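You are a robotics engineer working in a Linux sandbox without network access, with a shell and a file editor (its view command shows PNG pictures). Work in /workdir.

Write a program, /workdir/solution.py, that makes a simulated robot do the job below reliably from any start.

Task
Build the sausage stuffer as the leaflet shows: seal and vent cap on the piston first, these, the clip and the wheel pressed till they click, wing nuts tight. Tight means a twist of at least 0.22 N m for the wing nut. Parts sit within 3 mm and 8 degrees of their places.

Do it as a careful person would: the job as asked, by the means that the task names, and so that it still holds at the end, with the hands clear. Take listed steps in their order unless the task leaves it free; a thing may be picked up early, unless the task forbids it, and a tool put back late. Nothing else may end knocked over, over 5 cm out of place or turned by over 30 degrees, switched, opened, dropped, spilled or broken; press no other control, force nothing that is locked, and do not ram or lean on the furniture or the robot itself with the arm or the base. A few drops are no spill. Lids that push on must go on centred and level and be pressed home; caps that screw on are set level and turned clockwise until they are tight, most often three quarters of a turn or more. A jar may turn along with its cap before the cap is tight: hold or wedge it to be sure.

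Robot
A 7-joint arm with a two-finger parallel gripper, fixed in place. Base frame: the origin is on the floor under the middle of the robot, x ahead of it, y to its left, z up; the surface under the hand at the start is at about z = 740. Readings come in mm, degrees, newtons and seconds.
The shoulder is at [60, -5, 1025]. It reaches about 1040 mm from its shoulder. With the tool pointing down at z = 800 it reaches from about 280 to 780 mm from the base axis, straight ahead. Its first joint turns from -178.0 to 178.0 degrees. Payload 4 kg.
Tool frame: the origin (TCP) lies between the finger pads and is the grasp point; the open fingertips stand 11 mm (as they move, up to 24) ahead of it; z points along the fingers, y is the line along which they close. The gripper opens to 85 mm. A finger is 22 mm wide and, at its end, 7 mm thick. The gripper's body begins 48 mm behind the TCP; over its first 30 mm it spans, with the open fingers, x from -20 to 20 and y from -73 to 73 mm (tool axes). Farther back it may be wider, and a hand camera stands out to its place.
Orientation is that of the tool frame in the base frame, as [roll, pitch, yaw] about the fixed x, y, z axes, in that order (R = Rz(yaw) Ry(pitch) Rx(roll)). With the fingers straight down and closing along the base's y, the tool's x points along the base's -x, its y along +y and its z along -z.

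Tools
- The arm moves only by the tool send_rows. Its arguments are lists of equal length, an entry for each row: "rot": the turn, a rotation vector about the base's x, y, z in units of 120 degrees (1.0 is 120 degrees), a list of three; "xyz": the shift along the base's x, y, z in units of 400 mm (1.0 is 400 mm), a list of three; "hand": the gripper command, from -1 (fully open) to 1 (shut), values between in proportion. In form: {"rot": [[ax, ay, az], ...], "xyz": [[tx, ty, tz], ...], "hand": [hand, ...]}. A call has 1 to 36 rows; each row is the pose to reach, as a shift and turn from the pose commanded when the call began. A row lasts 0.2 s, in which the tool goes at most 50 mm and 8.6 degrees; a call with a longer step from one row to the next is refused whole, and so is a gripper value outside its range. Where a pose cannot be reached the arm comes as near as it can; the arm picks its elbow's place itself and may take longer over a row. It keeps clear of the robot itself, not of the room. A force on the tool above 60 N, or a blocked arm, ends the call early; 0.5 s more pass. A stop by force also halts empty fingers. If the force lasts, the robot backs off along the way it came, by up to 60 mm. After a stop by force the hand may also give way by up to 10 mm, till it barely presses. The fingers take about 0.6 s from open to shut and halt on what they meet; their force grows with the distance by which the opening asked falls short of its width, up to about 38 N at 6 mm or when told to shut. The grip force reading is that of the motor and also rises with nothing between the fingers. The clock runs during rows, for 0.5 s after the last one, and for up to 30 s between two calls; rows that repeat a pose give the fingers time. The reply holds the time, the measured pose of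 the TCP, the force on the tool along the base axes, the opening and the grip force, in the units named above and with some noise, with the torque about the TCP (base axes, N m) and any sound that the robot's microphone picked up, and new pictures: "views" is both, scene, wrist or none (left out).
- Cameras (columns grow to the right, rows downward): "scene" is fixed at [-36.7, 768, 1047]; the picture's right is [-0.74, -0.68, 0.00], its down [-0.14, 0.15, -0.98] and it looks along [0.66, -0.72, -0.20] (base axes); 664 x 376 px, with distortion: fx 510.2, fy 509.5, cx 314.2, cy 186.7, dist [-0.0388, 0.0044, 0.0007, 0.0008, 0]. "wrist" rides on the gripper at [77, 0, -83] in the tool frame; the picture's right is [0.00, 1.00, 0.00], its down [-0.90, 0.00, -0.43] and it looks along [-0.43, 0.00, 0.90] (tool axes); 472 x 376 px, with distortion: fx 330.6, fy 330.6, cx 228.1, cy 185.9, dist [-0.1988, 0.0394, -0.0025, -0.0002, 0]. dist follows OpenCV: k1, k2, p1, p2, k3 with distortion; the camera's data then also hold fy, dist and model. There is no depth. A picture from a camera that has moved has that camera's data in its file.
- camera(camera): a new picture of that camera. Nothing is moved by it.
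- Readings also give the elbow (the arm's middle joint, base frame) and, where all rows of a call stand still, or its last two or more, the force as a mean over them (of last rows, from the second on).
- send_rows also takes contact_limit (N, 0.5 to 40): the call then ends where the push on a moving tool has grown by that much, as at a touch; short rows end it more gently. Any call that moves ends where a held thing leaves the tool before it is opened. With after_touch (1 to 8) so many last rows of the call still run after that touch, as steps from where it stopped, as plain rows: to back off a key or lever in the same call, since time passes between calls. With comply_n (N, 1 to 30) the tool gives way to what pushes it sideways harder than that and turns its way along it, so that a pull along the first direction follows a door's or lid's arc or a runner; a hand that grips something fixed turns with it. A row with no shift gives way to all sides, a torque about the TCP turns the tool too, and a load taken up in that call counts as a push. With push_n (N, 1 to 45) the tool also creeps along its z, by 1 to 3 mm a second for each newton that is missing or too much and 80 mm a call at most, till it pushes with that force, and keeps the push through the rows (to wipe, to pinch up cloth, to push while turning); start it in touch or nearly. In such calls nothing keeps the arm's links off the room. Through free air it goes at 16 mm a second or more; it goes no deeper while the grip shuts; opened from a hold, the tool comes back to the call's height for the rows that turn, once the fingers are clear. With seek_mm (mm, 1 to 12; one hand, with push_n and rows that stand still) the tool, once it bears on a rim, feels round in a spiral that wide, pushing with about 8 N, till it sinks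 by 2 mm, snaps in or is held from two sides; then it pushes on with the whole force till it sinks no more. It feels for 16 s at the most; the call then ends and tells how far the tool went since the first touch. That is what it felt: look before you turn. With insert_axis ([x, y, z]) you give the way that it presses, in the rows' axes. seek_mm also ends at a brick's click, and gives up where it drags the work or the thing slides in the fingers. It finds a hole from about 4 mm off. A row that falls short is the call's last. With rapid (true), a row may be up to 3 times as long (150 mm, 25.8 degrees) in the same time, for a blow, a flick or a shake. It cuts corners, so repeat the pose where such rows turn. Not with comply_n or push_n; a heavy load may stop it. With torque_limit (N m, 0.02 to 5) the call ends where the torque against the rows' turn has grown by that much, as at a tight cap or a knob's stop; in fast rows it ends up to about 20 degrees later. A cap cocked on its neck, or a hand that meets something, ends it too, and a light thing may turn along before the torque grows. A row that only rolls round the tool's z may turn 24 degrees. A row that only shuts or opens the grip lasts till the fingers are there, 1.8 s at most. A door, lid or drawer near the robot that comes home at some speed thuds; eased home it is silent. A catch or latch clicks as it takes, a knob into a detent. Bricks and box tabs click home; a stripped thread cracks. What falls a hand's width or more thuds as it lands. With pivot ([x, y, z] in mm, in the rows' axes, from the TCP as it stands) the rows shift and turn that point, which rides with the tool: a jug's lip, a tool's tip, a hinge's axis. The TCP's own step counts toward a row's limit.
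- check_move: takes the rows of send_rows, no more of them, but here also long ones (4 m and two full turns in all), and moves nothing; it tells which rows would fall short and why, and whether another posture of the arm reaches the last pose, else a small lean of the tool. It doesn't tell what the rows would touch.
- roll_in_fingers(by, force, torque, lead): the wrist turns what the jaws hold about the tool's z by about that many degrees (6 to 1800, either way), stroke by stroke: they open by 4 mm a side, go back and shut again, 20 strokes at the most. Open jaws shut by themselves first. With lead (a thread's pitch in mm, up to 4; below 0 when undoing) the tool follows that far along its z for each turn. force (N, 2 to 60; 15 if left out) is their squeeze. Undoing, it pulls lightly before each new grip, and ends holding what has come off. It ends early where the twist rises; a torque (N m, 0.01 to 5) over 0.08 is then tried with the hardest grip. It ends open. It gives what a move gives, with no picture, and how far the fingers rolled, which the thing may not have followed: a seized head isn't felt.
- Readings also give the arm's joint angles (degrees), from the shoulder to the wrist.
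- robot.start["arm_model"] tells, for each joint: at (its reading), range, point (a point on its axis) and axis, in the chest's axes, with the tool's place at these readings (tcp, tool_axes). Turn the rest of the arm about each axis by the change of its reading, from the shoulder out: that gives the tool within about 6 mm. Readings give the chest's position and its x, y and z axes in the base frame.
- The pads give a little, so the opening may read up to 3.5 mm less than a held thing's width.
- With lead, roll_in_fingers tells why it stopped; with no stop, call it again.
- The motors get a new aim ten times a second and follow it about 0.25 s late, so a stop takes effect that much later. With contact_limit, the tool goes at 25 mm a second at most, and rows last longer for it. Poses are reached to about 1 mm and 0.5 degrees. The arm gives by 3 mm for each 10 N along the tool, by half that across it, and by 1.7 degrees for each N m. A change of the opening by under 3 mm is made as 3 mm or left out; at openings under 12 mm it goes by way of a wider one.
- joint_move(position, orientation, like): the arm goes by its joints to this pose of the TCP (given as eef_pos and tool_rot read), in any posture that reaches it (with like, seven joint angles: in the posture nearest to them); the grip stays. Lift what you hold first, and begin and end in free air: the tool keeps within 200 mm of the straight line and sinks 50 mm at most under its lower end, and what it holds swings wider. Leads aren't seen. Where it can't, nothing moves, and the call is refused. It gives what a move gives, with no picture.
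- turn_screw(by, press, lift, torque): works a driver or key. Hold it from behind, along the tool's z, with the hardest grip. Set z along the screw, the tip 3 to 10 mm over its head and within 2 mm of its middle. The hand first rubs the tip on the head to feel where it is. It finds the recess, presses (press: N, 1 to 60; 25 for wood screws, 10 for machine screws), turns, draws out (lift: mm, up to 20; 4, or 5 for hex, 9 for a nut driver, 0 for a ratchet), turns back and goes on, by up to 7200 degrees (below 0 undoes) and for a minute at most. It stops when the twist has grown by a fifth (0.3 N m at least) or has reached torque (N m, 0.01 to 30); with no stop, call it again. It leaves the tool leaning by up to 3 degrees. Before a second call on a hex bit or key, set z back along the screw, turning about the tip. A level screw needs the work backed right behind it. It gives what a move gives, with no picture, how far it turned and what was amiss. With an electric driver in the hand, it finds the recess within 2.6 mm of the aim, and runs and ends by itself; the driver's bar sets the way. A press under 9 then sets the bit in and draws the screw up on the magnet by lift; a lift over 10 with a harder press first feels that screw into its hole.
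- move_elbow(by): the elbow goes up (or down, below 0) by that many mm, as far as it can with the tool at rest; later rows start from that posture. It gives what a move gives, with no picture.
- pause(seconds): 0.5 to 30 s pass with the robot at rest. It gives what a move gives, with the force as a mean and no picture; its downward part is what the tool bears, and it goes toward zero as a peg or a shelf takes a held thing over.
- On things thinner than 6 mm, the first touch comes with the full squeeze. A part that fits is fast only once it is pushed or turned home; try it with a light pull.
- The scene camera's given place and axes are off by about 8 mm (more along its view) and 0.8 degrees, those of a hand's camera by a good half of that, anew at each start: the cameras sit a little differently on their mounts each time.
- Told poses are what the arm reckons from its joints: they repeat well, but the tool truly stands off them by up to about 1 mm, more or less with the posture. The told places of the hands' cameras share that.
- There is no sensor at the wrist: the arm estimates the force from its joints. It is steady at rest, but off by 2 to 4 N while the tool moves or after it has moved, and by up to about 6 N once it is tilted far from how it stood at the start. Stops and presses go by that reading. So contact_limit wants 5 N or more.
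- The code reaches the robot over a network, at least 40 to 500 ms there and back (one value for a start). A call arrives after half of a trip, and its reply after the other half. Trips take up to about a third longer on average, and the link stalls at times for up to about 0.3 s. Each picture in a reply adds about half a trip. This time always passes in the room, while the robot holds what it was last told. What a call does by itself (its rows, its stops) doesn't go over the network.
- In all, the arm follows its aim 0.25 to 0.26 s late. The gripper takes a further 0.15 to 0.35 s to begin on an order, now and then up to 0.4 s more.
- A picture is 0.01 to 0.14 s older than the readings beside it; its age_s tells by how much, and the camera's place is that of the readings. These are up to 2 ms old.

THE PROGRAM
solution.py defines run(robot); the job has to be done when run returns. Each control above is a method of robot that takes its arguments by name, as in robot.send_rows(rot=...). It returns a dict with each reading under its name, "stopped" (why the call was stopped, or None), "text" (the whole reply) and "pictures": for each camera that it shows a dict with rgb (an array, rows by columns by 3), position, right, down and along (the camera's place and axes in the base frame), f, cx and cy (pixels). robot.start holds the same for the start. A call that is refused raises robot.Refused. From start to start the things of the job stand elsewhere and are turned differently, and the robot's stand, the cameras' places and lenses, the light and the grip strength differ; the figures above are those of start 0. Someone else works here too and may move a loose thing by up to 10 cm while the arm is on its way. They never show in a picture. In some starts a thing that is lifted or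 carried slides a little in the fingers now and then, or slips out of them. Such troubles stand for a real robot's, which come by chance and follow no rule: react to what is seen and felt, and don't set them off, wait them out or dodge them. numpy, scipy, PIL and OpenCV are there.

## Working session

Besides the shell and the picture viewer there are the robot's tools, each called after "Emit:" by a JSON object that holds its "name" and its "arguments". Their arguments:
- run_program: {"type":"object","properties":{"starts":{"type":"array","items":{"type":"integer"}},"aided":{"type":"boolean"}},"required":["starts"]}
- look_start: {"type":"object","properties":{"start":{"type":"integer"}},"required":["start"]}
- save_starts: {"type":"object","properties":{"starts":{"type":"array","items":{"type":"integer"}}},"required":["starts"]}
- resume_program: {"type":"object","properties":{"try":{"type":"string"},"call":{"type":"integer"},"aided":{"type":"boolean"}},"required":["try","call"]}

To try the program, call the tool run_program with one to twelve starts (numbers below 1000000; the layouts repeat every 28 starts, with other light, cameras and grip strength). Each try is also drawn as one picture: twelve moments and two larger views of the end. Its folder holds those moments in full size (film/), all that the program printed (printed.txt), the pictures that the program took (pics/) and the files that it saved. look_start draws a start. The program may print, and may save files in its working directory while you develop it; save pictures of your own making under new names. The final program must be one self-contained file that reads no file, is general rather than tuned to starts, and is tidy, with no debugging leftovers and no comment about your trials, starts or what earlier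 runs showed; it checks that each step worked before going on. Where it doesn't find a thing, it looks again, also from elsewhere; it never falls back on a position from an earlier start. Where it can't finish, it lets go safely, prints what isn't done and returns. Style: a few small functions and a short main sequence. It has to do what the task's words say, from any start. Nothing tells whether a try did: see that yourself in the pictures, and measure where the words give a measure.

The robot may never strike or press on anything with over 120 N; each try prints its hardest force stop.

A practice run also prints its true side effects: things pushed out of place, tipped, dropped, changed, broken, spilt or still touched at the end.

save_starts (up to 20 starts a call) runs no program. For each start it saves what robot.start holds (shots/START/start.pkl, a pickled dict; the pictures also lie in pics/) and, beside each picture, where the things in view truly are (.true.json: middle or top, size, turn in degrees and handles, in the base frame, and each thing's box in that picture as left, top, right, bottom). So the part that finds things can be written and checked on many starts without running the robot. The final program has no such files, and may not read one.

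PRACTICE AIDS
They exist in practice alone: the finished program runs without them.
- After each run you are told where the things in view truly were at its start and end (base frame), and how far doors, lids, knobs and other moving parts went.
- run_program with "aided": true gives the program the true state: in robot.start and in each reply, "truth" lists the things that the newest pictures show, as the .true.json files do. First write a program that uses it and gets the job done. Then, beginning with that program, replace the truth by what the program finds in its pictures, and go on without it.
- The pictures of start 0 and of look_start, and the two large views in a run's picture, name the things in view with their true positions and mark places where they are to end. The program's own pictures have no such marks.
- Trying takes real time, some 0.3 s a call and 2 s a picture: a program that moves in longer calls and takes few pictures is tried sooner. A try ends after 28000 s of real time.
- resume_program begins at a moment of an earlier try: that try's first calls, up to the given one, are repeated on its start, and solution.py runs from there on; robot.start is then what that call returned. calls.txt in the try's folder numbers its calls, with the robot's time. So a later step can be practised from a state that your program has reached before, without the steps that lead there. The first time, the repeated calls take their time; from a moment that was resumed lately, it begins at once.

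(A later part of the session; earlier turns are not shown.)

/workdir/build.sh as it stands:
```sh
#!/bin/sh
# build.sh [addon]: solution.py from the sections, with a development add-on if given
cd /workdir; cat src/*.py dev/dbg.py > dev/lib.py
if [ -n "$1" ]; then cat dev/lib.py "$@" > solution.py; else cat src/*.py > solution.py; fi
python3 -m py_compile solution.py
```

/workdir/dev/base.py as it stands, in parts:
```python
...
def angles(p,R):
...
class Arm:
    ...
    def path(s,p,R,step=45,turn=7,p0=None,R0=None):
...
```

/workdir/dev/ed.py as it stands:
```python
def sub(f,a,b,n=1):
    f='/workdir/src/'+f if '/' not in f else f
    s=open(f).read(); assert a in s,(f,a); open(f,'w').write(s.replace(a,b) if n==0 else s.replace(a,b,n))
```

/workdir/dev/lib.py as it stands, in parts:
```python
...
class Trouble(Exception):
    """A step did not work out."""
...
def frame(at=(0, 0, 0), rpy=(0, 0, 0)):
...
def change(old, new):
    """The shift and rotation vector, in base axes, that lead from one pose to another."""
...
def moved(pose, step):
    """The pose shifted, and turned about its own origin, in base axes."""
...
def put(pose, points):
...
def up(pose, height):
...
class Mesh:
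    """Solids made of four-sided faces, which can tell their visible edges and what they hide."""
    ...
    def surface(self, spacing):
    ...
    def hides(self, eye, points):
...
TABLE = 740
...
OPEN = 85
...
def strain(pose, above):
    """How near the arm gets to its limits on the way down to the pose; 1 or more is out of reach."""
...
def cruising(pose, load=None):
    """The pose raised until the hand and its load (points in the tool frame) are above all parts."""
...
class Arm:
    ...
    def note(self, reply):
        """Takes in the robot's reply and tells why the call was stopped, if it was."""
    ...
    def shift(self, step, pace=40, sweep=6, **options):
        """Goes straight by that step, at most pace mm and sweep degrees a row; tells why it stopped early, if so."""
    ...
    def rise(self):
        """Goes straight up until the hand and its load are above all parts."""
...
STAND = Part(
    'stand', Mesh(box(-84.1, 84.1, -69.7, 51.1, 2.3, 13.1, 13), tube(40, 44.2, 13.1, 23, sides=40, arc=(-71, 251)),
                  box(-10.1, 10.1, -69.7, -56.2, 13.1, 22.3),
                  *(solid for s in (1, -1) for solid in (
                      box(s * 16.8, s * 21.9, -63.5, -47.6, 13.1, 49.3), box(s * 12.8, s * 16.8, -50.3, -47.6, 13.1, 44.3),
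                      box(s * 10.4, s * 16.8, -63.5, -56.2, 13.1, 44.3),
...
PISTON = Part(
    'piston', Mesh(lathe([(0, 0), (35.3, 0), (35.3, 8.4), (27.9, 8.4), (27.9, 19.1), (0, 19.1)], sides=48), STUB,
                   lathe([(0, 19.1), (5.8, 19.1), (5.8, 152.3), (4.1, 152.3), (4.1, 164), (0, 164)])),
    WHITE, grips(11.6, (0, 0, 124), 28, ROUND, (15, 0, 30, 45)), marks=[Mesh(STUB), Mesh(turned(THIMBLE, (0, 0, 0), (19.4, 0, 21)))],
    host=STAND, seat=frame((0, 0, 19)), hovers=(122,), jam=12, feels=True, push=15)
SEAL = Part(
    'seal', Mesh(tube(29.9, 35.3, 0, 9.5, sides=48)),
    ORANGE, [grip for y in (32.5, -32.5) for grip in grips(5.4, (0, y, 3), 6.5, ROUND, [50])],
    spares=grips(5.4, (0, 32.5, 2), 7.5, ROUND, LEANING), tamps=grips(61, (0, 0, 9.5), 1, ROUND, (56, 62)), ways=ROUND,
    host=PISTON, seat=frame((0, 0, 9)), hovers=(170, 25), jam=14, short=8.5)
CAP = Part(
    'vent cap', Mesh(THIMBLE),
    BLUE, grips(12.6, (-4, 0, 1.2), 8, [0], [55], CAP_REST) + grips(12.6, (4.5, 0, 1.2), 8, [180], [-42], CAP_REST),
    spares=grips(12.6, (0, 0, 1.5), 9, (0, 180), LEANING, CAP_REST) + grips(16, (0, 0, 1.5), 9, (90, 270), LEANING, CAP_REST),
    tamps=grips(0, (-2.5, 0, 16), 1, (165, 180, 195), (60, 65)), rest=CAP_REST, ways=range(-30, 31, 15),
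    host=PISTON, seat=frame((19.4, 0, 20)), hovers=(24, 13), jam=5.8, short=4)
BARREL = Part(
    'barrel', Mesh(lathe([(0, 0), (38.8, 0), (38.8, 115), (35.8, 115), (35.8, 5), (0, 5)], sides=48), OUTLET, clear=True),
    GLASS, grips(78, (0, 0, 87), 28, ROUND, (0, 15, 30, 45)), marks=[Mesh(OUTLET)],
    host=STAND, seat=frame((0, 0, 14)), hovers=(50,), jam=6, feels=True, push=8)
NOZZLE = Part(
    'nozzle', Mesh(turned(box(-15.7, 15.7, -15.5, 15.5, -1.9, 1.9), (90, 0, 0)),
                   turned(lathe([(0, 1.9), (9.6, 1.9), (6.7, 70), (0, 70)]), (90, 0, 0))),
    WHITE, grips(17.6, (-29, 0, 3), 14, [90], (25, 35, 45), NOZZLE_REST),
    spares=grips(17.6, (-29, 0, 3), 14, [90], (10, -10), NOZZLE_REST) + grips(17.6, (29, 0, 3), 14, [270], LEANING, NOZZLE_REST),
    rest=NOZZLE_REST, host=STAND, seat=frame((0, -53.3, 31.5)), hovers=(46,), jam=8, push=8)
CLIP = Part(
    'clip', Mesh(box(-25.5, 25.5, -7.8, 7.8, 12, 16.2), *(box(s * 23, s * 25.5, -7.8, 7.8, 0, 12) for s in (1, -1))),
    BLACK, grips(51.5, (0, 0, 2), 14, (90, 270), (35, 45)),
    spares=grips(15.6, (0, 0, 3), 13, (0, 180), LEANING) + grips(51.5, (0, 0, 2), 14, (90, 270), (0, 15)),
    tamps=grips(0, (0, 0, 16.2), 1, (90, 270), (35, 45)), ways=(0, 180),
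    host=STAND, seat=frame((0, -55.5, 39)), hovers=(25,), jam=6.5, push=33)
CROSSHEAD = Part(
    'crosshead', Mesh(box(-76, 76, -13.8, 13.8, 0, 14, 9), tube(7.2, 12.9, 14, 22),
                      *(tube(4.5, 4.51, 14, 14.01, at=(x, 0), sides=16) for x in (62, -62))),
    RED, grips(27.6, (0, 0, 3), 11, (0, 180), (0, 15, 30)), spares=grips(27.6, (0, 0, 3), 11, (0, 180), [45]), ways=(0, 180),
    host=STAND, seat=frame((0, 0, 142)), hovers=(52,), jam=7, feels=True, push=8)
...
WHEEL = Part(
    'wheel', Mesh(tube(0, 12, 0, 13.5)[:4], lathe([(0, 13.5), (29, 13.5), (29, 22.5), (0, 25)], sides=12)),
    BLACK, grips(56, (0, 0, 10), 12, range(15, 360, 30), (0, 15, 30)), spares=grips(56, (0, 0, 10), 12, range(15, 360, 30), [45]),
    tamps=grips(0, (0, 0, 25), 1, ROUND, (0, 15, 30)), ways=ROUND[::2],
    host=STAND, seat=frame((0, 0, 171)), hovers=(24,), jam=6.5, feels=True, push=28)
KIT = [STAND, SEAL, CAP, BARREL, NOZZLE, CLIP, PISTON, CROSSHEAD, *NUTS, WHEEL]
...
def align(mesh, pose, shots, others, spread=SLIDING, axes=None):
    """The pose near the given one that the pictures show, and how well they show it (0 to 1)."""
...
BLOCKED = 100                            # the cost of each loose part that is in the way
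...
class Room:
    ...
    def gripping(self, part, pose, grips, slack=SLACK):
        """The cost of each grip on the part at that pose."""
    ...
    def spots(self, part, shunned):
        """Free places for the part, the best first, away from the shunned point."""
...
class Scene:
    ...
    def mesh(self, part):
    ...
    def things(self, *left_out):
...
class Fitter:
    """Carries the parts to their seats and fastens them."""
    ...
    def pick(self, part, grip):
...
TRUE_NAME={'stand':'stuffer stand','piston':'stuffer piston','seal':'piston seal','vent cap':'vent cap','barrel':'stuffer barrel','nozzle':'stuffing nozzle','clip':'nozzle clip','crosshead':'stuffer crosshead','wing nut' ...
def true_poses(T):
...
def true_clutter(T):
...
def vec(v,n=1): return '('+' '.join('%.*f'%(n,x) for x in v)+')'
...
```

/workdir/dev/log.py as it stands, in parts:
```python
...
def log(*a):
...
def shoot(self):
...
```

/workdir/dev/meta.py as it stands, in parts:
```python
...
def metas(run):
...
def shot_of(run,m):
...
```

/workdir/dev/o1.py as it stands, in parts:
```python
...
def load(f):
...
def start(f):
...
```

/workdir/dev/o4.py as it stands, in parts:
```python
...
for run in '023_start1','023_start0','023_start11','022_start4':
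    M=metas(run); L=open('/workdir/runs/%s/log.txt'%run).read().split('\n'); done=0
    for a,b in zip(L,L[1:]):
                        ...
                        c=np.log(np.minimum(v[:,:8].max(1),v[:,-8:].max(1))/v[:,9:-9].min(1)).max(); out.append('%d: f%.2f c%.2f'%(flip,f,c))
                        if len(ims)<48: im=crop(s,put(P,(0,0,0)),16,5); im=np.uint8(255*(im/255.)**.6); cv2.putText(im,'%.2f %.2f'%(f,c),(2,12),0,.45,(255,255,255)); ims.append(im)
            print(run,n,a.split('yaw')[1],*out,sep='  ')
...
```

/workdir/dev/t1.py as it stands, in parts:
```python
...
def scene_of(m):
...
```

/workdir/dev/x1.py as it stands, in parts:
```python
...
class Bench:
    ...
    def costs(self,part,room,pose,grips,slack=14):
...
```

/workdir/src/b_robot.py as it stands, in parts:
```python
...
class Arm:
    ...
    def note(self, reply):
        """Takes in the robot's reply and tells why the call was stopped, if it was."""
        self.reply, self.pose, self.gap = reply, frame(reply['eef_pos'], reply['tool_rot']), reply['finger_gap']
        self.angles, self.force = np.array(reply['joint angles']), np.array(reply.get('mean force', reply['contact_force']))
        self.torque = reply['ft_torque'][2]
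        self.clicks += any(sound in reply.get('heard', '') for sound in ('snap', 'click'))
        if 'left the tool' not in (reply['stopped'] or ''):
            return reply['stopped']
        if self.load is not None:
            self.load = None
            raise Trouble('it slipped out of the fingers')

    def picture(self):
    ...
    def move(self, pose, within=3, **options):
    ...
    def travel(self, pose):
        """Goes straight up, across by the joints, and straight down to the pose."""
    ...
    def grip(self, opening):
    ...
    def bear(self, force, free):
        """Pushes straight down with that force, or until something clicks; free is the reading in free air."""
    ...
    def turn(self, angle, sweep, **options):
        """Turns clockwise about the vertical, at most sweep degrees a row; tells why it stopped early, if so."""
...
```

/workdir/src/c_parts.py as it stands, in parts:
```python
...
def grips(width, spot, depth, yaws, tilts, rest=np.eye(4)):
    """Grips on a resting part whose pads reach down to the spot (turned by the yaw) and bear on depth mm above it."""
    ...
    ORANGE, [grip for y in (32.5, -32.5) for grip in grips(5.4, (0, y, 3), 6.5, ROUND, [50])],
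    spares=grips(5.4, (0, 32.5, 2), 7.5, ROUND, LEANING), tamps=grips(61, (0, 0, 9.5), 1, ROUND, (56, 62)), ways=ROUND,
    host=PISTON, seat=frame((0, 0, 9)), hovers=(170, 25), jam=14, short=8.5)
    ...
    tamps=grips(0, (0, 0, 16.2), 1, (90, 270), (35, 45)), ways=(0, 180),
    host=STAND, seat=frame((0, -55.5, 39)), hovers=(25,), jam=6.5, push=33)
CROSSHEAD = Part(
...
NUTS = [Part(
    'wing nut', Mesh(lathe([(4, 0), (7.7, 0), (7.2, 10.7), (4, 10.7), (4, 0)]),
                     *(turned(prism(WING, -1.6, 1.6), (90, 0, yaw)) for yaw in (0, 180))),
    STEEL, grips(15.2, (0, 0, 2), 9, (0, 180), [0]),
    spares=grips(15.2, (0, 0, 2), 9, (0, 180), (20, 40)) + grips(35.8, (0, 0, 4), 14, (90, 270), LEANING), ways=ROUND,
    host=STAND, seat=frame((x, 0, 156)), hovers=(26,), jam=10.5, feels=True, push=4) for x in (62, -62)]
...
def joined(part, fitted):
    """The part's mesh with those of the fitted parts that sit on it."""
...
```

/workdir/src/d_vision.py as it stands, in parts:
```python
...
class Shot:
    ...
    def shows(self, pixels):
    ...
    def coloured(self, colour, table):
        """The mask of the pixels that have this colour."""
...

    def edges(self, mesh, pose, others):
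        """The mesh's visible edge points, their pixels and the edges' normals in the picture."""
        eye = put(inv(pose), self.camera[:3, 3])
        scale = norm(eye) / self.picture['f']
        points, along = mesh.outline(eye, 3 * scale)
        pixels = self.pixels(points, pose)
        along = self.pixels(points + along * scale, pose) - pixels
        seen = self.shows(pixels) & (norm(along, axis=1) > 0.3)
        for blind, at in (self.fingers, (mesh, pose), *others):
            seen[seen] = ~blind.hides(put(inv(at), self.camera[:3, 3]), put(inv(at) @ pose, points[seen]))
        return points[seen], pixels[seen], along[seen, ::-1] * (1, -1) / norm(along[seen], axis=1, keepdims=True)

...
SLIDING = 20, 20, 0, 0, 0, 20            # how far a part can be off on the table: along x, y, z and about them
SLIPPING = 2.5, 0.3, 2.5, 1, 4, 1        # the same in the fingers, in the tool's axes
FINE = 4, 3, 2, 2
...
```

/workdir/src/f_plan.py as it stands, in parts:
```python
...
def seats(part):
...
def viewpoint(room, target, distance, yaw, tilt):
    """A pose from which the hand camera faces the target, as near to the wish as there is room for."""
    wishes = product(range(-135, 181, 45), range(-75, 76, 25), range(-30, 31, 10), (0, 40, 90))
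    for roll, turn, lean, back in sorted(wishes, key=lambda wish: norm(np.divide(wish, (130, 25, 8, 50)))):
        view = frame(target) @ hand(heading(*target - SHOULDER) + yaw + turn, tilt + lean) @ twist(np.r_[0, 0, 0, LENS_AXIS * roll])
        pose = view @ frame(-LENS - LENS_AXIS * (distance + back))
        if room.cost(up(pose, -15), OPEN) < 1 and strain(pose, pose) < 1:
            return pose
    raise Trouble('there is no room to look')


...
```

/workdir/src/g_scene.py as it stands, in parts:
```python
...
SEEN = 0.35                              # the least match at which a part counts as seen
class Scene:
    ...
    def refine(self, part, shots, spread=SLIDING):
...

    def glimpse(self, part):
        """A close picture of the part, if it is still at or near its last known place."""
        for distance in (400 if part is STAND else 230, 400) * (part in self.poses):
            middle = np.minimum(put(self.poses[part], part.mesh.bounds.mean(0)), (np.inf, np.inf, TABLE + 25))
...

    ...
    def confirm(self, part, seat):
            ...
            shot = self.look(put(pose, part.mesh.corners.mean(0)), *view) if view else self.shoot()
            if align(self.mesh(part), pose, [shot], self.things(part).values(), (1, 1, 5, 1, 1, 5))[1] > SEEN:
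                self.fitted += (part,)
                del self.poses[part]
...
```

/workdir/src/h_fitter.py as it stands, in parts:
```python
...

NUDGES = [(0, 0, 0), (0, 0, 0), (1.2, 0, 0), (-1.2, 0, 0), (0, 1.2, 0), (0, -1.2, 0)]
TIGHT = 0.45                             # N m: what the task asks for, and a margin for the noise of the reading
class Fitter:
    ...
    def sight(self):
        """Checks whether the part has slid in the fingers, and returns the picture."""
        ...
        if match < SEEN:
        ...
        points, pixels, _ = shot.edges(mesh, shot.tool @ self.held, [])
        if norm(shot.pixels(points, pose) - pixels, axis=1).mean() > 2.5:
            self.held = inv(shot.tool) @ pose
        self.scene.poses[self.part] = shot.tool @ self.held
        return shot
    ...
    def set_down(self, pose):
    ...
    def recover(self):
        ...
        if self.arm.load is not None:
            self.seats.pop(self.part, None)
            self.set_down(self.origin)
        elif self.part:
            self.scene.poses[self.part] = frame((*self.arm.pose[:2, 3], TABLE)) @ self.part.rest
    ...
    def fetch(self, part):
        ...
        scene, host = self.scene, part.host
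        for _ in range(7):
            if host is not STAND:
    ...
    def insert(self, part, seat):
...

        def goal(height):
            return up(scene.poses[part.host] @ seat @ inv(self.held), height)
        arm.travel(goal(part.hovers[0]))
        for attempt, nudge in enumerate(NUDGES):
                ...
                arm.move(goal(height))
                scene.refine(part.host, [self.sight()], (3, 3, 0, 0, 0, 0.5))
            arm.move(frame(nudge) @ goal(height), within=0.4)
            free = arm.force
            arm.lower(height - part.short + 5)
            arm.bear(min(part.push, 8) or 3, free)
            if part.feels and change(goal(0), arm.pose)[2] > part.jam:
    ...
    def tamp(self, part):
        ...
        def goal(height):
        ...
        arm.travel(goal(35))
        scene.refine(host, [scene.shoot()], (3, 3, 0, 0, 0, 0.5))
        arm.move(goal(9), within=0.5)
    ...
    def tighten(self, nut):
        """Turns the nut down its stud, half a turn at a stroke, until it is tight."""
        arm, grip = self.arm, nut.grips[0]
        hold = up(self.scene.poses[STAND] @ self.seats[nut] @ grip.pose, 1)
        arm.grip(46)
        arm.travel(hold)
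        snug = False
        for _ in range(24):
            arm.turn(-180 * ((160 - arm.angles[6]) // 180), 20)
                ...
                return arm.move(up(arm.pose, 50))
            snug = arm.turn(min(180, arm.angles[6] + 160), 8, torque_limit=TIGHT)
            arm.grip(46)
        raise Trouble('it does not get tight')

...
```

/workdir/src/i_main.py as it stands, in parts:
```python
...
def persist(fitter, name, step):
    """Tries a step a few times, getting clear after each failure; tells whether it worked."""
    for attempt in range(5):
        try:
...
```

View /workdir/tmp/a.png

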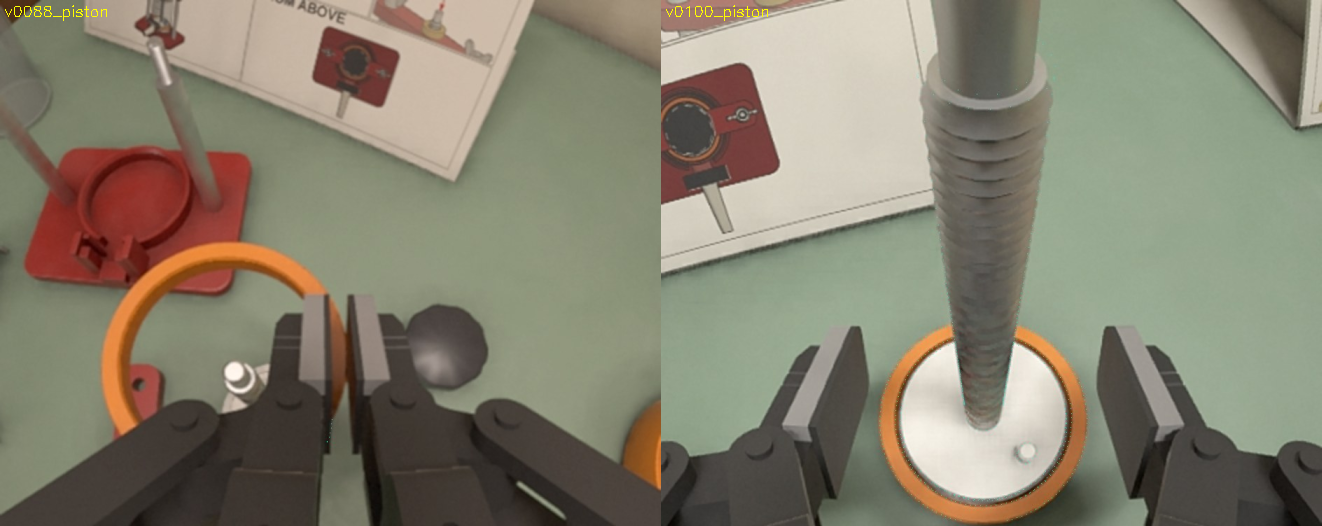

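```bash
cd /workdir; cat dev/meta.py; sed -n 1,30p dev/t1.py
```

```text
from lib import *
import glob,os
def metas(run):
    return pickle.load(open('/workdir/runs/%s/meta.pkl'%run,'rb'))
def shot_of(run,m):
    fs=sorted(glob.glob('/workdir/runs/%s/pics/*_wrist.json'%run)); 
    if run not in IDX: IDX[run]={tuple(json.load(open(f))['position']):f for f in fs}
    f=IDX[run][tuple(m['pic']['position'])].replace('.json','.png')
    s=Shot(dict(m['pic'],rgb=cv2.imread(f)[:,:,::-1].copy()),m['tool'],m['gap']); s.camera=s.camera@m['mount']; return s
IDX={}
def crop(s,point,half=30,scale=4,im=None):
    u=s.pixels(point).round().astype(int); im=s.picture['rgb'][:,:,::-1] if im is None else im
    c=np.pad(im,((half,half),(half,half),(0,0)))[u[1]:u[1]+2*half,u[0]:u[0]+2*half]
    return cv2.resize(c,None,fx=scale,fy=scale,interpolation=cv2.INTER_CUBIC)
from meta import *
import lib
class A: pass
def scene_of(m):
    sc=Scene(A()); sc.table=m['table']; sc.poses={KIT[k]:T for k,T in m['poses'].items()}; sc.fitted=tuple(KIT[k] for k in m['fitted']); return sc
if __name__=='__main__':
  for run,ns,part in (('025_start13',(344,449,506,552,642),STAND),('025_start11',(530,534),STAND),('025_start2',(286,290,361,408,429),PISTON)):
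    M=metas(run)
    for m in M:
        if m['n'] in ns:
            s=shot_of(run,m); sc=scene_of(m); t=time.time()
            mid=sc.poses[part][:3,3]
            c=[(round(f,2),round(align(sc.mesh(part),p,[s],sc.things(part).values())[1],2)) for p,f in spot(part,[s],sc.things(part).values(),sc.table,mid,130,[SEAL,CAP]*(part is PISTON))]
            r=sc.locate(part,[s],mid,130); print(run,m['n'],r,fmt(sc.poses[part]),np.array(c).tolist(),'%.1f'%(time.time()-t))
  run='025_start2'; M=metas(run); ns=[m['n'] for m in M]
  for n in (127,226,280,301,355,373,423,441):
    k=ns.index(n); sh=[shot_of(run,m) for m in M[k-2:k+1]]; sc=scene_of(M[k]); print(n,fmt(orient(PISTON,sc.poses[PISTON],sh,sc.things(PISTON,CAP).values())))
```

```bash
cd /workdir/dev; export OMP_NUM_THREADS=1 OPENBLAS_NUM_THREADS=1; cat > t2.py <<'E'
from t1 import *
import collections
R=collections.defaultdict(list)
def tc(m,part,pose):
    c=[t for t in m['truth'] or [] if t['name']==TRUE_NAME[part.name]]
    if not c: return None
    mid=put(pose,part.mesh.bounds.mean(0)); return mid-min(c,key=lambda t:norm(mid-t['centre']))['centre']
for run in sorted(os.path.basename(d) for d in glob.glob('/workdir/runs/02[57]_*')):
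    M=metas(run)
    for m in M:
        if not m['part']: continue
        part=KIT[m['part']]; s=shot_of(run,m); sc=scene_of(m); old=s.tool@m['held']
        row=[]; y=s.tool[:3,1]
        sc.poses[part]=old
        host,mh=align(sc.mesh(part.host),sc.poses[part.host],[s],sc.things(part.host).values(),(3,3,0,0,0,.5))
        eh=tc(m,part.host,host); eo=tc(m,part,old)
        if eh is None or eo is None or norm(eo)>4: continue
        row=[(eo-eh)@y]
        for sy in .3,1:
            p,mm=align(sc.mesh(part),old,[s],[],(2.5,sy,2.5,1,4,1),s.tool)
            row.append((tc(m,part,p)-eh)@y)
        row.append(change(old,p)[:3]@y)
        R[part.name].append(row)
for k,v in R.items():
    v=np.array(v); print(k,len(v),'rms',np.sqrt((v**2).mean(0)).round(2),'mean',v.mean(0).round(2),'max',abs(v).max(0).round(1))
E
time python3 t2.py
```

```text
seal 35 rms [0.76 0.69 0.68 0.39] mean [0.32 0.39 0.41 0.11] max [1.8 1.6 1.4 0.7]
vent cap 31 rms [0.57 0.48 0.43 0.27] mean [ 0.07  0.04  0.04 -0.04] max [1.3 1.  0.8 0.5]
barrel 15 rms [1.98 1.9  1.93 0.23] mean [-0.74 -0.68 -0.69  0.05] max [4.5 4.3 4.4 0.5]
nozzle 24 rms [1.07 0.93 0.92 0.5 ] mean [ 0.29  0.19  0.18 -0.12] max [2.  2.  2.  0.9]
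clip 11 rms [0.8  0.76 0.62 0.35] mean [ 0.12  0.16  0.04 -0.07] max [1.3 1.3 1.2 0.9]
piston 11 rms [0.62 0.7  0.76 0.56] mean [ 0.4   0.33  0.35 -0.2 ] max [1.3 1.1 1.2 0.9]
crosshead 11 rms [0.83 0.85 0.85 0.36] mean [ 0.57  0.46  0.46 -0.12] max [1.7 1.5 1.5 0.7]
wing nut 33 rms [0.7  0.63 0.61 0.33] mean [0.12 0.16 0.15 0.02] max [1.5 1.3 1.3 0.9]
wheel 10 rms [0.75 0.78 0.84 0.49] mean [0.43 0.51 0.59 0.15] max [1.3 1.1 1.2 1. ]
real	0m59.398s
user	0m54.601s
sys	0m0.993s
```

```bash
cd /workdir/dev; export OMP_NUM_THREADS=1 OPENBLAS_NUM_THREADS=1; cat > t3.py <<'E'
from t1 import *
SLOT=Mesh(STAND.mesh.solids[2],*STAND.mesh.solids[3:6],*STAND.mesh.solids[7:10])
for run in sorted(os.path.basename(d) for d in glob.glob('/workdir/runs/02[57]_*')):
    M=metas(run); done=set()
    L=open('/workdir/runs/%s/log.txt'%run).read().split('\n')
    for m in M:
        if not m['part'] or m['part'] in done or KIT[m['part']] not in (NOZZLE,): continue
        done.add(m['part'])
        part=KIT[m['part']]; s=shot_of(run,m); sc=scene_of(m); old=s.tool@m['held']; sc.poses[part]=old
        oth=list(sc.things(STAND).values())
        A,ma=align(sc.mesh(STAND),sc.poses[STAND],[s],oth,(3,3,0,0,0,.5))
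        rid=[(sc.mesh(r),sc.poses[STAND]@r.seat) for r in sc.fitted if r.host is STAND]
        B,mb=align(STAND.mesh,sc.poses[STAND],[s],oth+rid,(3,3,0,0,0,.5))
        C,mc=align(SLOT,B,[s],oth+rid,(1.9,1.9,0,0,0,0))
        p,mm=align(part.mesh,old,[s],[],(2.5,1,2.5,1,4,1),s.tool)
        f=lambda T:put(inv(A@part.seat),(T@part.seat)[:3,3])[:2]
        stop=next(l for l in L if l.strip() and int(l[:4])>m['n'] and ' . [' in l)
        print(run,'own',vec(f(B),2),'%.2f %.2f'%(ma,mb),'slot',vec(f(C),2),'%.2f'%mc,'held',vec(put(inv(old),p[:3,3]),2),'stop z',stop.split()[5])
E
time python3 t3.py
```

```text
025_start0 own (0.51 -0.52) 0.58 0.51 slot (0.51 -0.15) 0.61 held (0.21 0.15 0.10) stop z 824.2
025_start1 own (-0.02 0.18) 0.61 0.50 slot (-0.10 0.14) 0.50 held (-0.14 -0.17 -0.16) stop z 790.4
025_start11 own (-0.26 -0.04) 0.62 0.56 slot (-0.20 0.07) 0.54 held (-0.11 -0.35 0.49) stop z 790.0
025_start13 own (0.68 -3.54) 0.34 0.28 slot (1.71 -3.02) 0.24 held (-0.21 6.33 -2.35) stop z 824.1
025_start4 own (-0.19 0.01) 0.60 0.56 slot (-0.21 0.22) 0.50 held (0.11 0.35 -0.27) stop z 791.2
027_start10 own (-0.13 0.05) 0.54 0.50 slot (-0.08 0.16) 0.54 held (0.58 -0.09 1.03) stop z 823.4
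027_start13 own (-0.81 -0.01) 0.65 0.43 slot (-1.14 0.04) 0.55 held (0.14 -0.14 0.35) stop z 790.4
027_start15 own (-0.04 0.03) 0.58 0.54 slot (0.10 0.34) 0.63 held (0.05 0.38 0.46) stop z 819.2
027_start2 own (0.11 0.18) 0.62 0.54 slot (0.21 0.28) 0.53 held (-0.92 0.18 0.42) stop z 823.4
027_start3 own (0.75 -0.14) 0.60 0.54 slot (0.70 0.16) 0.54 held (0.16 -0.07 -0.18) stop z 790.1
027_start6 own (0.29 0.02) 0.53 0.54 slot (0.73 0.05) 0.53 held (-0.52 0.08 0.93) stop z 823.3
027_start7 own (-0.35 -0.10) 0.59 0.52 slot (-0.12 0.19) 0.54 held (-0.76 0.17 0.71) stop z 788.1
027_start8 own (0.32 -0.01) 0.64 0.50 slot (0.43 0.09) 0.62 held (0.19 0.08 -0.10) stop z 789.1
real	0m4.738s
user	0m4.035s
sys	0m0.188s
```

```bash
cd /workdir/dev; cat > /tmp/e.py <<'E'
from ed import sub
sub('f_plan.py',"range(-30, 31, 10), (0, 40, 90))","range(-50, 51, 10), (0, 40, 90))")
sub('b_robot.py',"""        if 'left the tool' not in (reply['stopped'] or ''):
            return reply['stopped']
        if self.load is not None:
            self.load = None
            raise Trouble('it slipped out of the fingers')
""","""        emptied = 'left the tool' in (reply['stopped'] or '')
        if self.load is not None and (emptied or self.gap < self.opening + 2):
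            self.load = None
            raise Trouble('it slipped out of the fingers')
        return None if emptied else reply['stopped']
""")
sub('c_parts.py',"tamps=grips(61,","tamps=grips(59,")
sub('c_parts.py',"hovers=(25,), jam=6.5, push=33)","hovers=(25,), jam=6.5, feels=True, push=33)")
sub('d_vision.py',"""    def edges(self, mesh, pose, others):
""","""    def sees(self, points, mesh, pose, others):
        \"\"\"Which of the mesh's points are in the picture, and not hidden.\"\"\"
        seen = self.shows(self.pixels(points, pose))
        for blind, at in (self.fingers, (mesh, pose), *others):
            seen[seen] = ~blind.hides(put(inv(at), self.camera[:3, 3]), put(inv(at) @ pose, points[seen]))
        return seen

    def fill(self, mask, mesh, pose, others):
        \"\"\"The share of the mesh's visible surface that lies in the mask.\"\"\"
        points = mesh.surface(2)
        pixels = self.pixels(points[self.sees(points, mesh, pose, others)], pose).round().astype(int)
        return mask[pixels[:, 1], pixels[:, 0]].sum() / (len(pixels) + 10)

    def edges(self, mesh, pose, others):
""")
sub('d_vision.py',"""        seen = self.shows(pixels) & (norm(along, axis=1) > 0.3)
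        for blind, at in (self.fingers, (mesh, pose), *others):
            seen[seen] = ~blind.hides(put(inv(at), self.camera[:3, 3]), put(inv(at) @ pose, points[seen]))
""","""        seen = self.sees(points, mesh, pose, others) & (norm(along, axis=1) > 0.3)
""")
sub('d_vision.py',"SLIPPING = 2.5, 0.3, 2.5, 1, 4, 1","SLIPPING = 2.5, 0.8, 2.5, 1, 4, 1")
sub('g_scene.py',"""    def glimpse(self, part):
""","""    def aim(self, part, shot):
        \"\"\"Corrects the pose of the part's host by a close picture, paying no heed to what towers over the seat.\"\"\"
        host, top = part.host, part.seat[2, 3] + part.hovers[0] + 20
        mesh = joined(host, tuple(other for other in self.fitted if put(other.seat, other.mesh.bounds)[:, 2].max() < top))
        pose, match = align(mesh, self.poses[host], [shot], self.things(host).values(), (3, 3, 0, 0, 0, 0.5))
        if match < 0.25:
            raise Trouble(f'the {host.name} is not where it was')
        self.poses[host] = pose

    def glimpse(self, part):
""")
sub('h_fitter.py',"NUDGES = [(0, 0, 0), (0, 0, 0), (1.2, 0, 0), (-1.2, 0, 0), (0, 1.2, 0), (0, -1.2, 0)]",
 "NUDGES = [(0, 0), (0, 0), (0.9, 0), (-0.9, 0), (0, 0.9), (0, -0.9), (1.8, 0), (-1.8, 0), (0, 1.8), (0, -1.8)]")
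sub('h_fitter.py',"""        if norm(shot.pixels(points, pose) - pixels, axis=1).mean() > 2.5:
            self.held = inv(shot.tool) @ pose
""","""        slid = norm(shot.pixels(points, pose) - pixels, axis=1).mean() > 2.5
        self.held = moved(self.held, change(self.held, inv(shot.tool) @ pose) * (slid, 1, slid, slid, slid, slid))
""")
sub('h_fitter.py',"""            self.seats.pop(self.part, None)
            self.set_down(self.origin)
""","""            part = self.part
            self.set_down(self.origin)
            self.seats.pop(part, None)
""")
sub('h_fitter.py',"""        def goal(height):
            return up(scene.poses[part.host] @ seat @ inv(self.held), height)
""","""        def goal(height, nudge=(0, 0)):
            return scene.poses[part.host] @ frame((*nudge, height)) @ seat @ inv(self.held)
""")
sub('h_fitter.py',"""                scene.refine(part.host, [self.sight()], (3, 3, 0, 0, 0, 0.5))
            arm.move(frame(nudge) @ goal(height), within=0.4)
""","""                scene.aim(part, self.sight())
            arm.move(goal(height, nudge), within=0.4)
""")
sub('h_fitter.py',"arm.bear(min(part.push, 8) or 3, free)","arm.bear(8 if part.feels else 3, free)")
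sub('h_fitter.py',"scene.refine(host, [scene.shoot()], (3, 3, 0, 0, 0, 0.5))","scene.aim(part, scene.shoot())")
sub('h_fitter.py',"""        arm, grip = self.arm, nut.grips[0]
        hold = up(self.scene.poses[STAND] @ self.seats[nut] @ grip.pose, 1)
        arm.grip(46)
        arm.travel(hold)
        snug = False
""","""        arm, scene, grip = self.arm, self.scene, nut.grips[0]
        arm.grip(46)
        arm.travel(up(scene.poses[STAND] @ self.seats[nut] @ grip.pose, 40))
        scene.aim(nut, scene.shoot())
        hold, snug = up(scene.poses[STAND] @ self.seats[nut] @ grip.pose, 1), False
        arm.move(hold)
""")
sub('h_fitter.py',"""            snug = arm.turn(min(180, arm.angles[6] + 160), 8, torque_limit=TIGHT)
""","""            snug = arm.turn(min(180, arm.angles[6] + 160), 8, torque_limit=TIGHT)
            hold[:2, 3] = (hold[:2, 3] + arm.pose[:2, 3]) / 2        # the stud is midway between a stroke's ends
""")
sub('i_main.py',"range(5)","range(7)")
E
PYTHONPATH=. python3 /tmp/e.py; cd ..; ./build.sh dev/log.py; cd dev; export OMP_NUM_THREADS=1 OPENBLAS_NUM_THREADS=1; cat > t4.py <<'E'
from t1 import *
import collections,re
R=collections.defaultdict(list)
for run in sorted(os.path.basename(d) for d in glob.glob('/workdir/runs/02[57]_*')):
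    M=metas(run); L=open('/workdir/runs/%s/log.txt'%run).read().split('\n')
    for i,l in enumerate(L):
        if ' confirm ' not in l: continue
        j=i+1
        while ' align ' in L[j]:
            n=int(L[j][:4]); m=next(m for m in M if m['n']==n); s=shot_of(run,m); sc=scene_of(m)
            nm=l.split('confirm ')[1].split(' [')[0]; part=next(p for p in KIT if p.name+(str(NUTS.index(p)) if p in NUTS else '')==nm)
            oth=sc.things(part).values(); p0=sc.poses[part]
            p,mm=align(sc.mesh(part),p0,[s],oth,(1,1,5,1,1,5))
            f=s.fill(s.coloured(part.colour,sc.table),part.mesh,p,oth)
            R[part.name].append('%.2f/%.2f/%+.0f'%(mm,f,p[2,3]-p0[2,3])); j+=1
for k,v in R.items(): print(k,' '.join(v))
E
time python3 t4.py
```

```text
seal 0.74/0.72/-7 0.78/0.76/-7 0.83/0.85/-7 0.80/0.78/-7 0.81/0.82/-7 0.77/0.75/-8 0.82/0.78/-7 0.74/0.73/-7 0.79/0.89/-8 0.79/0.71/-6 0.79/0.79/-7 0.80/0.72/-7 0.77/0.78/-7 0.72/0.75/-7 0.80/0.86/-8 0.46/0.00/-9 0.46/0.00/-9 0.47/0.00/-9 0.70/0.56/-6 0.73/0.68/-7 0.76/0.74/-8
vent cap 0.62/0.78/-6 0.51/0.66/-4 0.46/0.59/+0 0.45/0.60/-0 0.61/0.72/-5 0.39/0.55/+3 0.47/0.66/+1 0.55/0.68/-4 0.53/0.63/-4 0.57/0.69/-4 0.43/0.56/+2 0.53/0.74/-0 0.51/0.64/-1 0.56/0.63/-5 0.51/0.67/+0
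barrel 0.78/0.08/-1 0.79/0.21/+0 0.77/0.07/-2 0.47/0.12/+2 0.80/0.09/-3 0.63/0.09/-1 0.67/0.27/-0 0.84/0.10/-3 0.81/0.01/+1 0.80/0.07/+0 0.74/0.07/-2 0.74/0.10/-3 0.77/0.05/-3
nozzle 0.75/0.21/-2 0.73/0.21/-2 0.73/0.08/-2 0.66/0.10/-2 0.77/0.14/-3 0.72/0.11/-2 0.74/0.07/-1 0.76/0.21/-2 0.71/0.08/-2 0.75/0.09/-3 0.67/0.05/-2
clip 0.83/0.94/+2 0.84/0.95/-1 0.69/0.95/-1 0.81/0.95/-1 0.81/0.84/-1 0.68/0.95/-2 0.85/0.91/+2 0.70/0.94/+1 0.86/0.94/+1 0.88/0.90/-1 0.69/0.93/-2
piston 0.73/0.19/+2 0.62/0.13/+0 0.74/0.20/+2 0.66/0.19/-0 0.64/0.14/+1 0.61/0.03/-0 0.66/0.07/-0 0.69/0.16/+1 0.73/0.18/+1 0.71/0.15/+1 0.64/0.14/-1
crosshead 0.77/0.90/-0 0.75/0.89/+0 0.75/0.89/+0 0.78/0.89/-0 0.77/0.87/-1 0.67/0.86/-1 0.74/0.89/-0 0.78/0.90/-0 0.77/0.90/-0 0.80/0.89/+0 0.74/0.90/-0
wing nut 0.63/0.58/+7 0.63/0.44/+5 0.41/0.17/-1 0.59/0.65/+7 0.60/0.65/+6 0.59/0.53/+7 0.61/0.39/+7 0.66/0.50/+6 0.65/0.77/+5 0.28/0.20/+5 0.43/0.52/+0 0.54/0.48/+0 0.59/0.64/+6 0.55/0.39/+6 0.61/0.40/+6 0.60/0.33/+6 0.63/0.79/+6 0.60/0.54/+6 0.66/0.45/+7 0.61/0.65/+6 0.61/0.33/+8 0.62/0.63/+6 0.58/0.38/+6 0.59/0.26/+8 0.63/0.36/+7
wheel 0.53/0.82/+0 0.50/0.78/+0 0.51/0.75/+1 0.54/0.80/+1 0.50/0.70/+1 0.55/0.74/+0 0.54/0.74/+0 0.60/0.79/+0 0.52/0.73/+0 0.53/0.77/+0 0.53/0.68/+0
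real	0m21.429s
user	0m18.500s
sys	0m1.439s
```

```bash
cd /workdir/dev; cat > /tmp/e.py <<'E'
from ed import sub
sub('g_scene.py',"""            if align(self.mesh(part), pose, [shot], self.things(part).values(), (1, 1, 5, 1, 1, 5))[1] > SEEN:
""","""            others = self.things(part).values()
            found, match = align(self.mesh(part), pose, [shot], others, (1, 1, 5, 1, 1, 5))
            if match > SEEN and match + shot.fill(shot.coloured(part.colour, self.table), part.mesh, found, others) > 0.62:
""")
E
PYTHONPATH=. python3 /tmp/e.py; cat > drop.py <<'E'


# ======== drop experiment
def run(robot):
    f=Fitter(robot); sc=f.scene; arm=f.arm; rng=np.random.default_rng(int(abs(robot.start['truth'][0]['centre'][0])*7+robot.start['truth'][1]['centre'][1]*3+5000))
    truth=lambda: robot.camera(camera='scene')['truth']
    T=robot.start['truth']; sc.poses=true_poses(T); sc.clutter=true_clutter(T)
    sc.refine=lambda *a,**k: None; sc.shoot=lambda: None
    for part in [SEAL,CAP,NUTS[0],NUTS[1],CLIP,WHEEL,NOZZLE,CROSSHEAD,PISTON,BARREL]:
        if part not in sc.poses: continue
        try:
            room=sc.room(part); costs=room.gripping(part,sc.poses[part],part.grips)
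            if costs.min()>=BLOCKED: print(part.name,'blocked'); continue
            f.pick(part,part.grips[costs.argmin()]); arm.rise()
            h=rng.choice([60,130,205]); moving=rng.random()<.5
            pt=next(room.spots(part,sc.poses[STAND][:3,3]))
            goal=sc.poses[part].copy(); goal[:2,3]=pt[:2]
            if strain(goal@inv(f.held),cruising(goal@inv(f.held)))>1: goal=sc.poses[part]
            arm.travel(up(goal@inv(f.held),h)); arm.load=None; f.part=None
            at=(arm.pose@f.held)[:3,3]
            if moving:
                a=rng.uniform(0,6.3); d=np.array([np.cos(a),np.sin(a),0,0,0,0])
                arm.shift(-d*70); hands=[1-2*arm.opening/OPEN]*1+[1-2*min(85,arm.gap+20)/OPEN]*5
                arm.note(robot.send_rows(xyz=[(d[:3]*25*(k+1)/400).tolist() for k in range(6)],rot=[[0,0,0]]*6,hand=hands)); arm.opening=min(85,arm.gap)
            else: arm.grip(arm.gap+20)
            robot.pause(seconds=3); arm.rise()
            c=[t for t in truth() if t['name']==TRUE_NAME[part.name]]
            if not c: print('DROP',part.name,h,moving,'unseen'); del sc.poses[part]; continue
            t=min(c,key=lambda t:norm(at[:2]-t['centre'][:2]))
            print('DROP',part.name,h,'moving' if moving else 'still','dist %.0f'%norm(at[:2]-t['centre'][:2]),'tilt',t['tilt'],'z',t['foot_top_z'],t['centre'])
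            sc.poses[part]=frame((*t['centre'][:2],TABLE),(0,0,t['yaw']))@part.rest
        except (Trouble,robot.Refused) as e:
            print(part.name,e); arm.load=f.part=None; arm.grip(arm.gap+10); arm.rise()
E
cd ..; ./build.sh dev/drop.py; python3 -c "
import pickle;s=pickle.load(open('shots/0/start.pkl','rb'));print(s.keys())"; ls shots | head -40 | tr '\n' ' '
```

```text
dict_keys(['stopped', 'text', 't', 'eef_pos', 'tool_rot', 'contact_force', 'ft_torque', 'finger_gap', 'gripper_force', 'joint angles', 'elbow', 'chest position', 'chest axes', 'pictures', 'arm_model'])
0 1 10 11 12 13 14 15 16 17 18 19 2 20 21 22 23 24 25 26 27 3 4 5 6 7 8 9 
```

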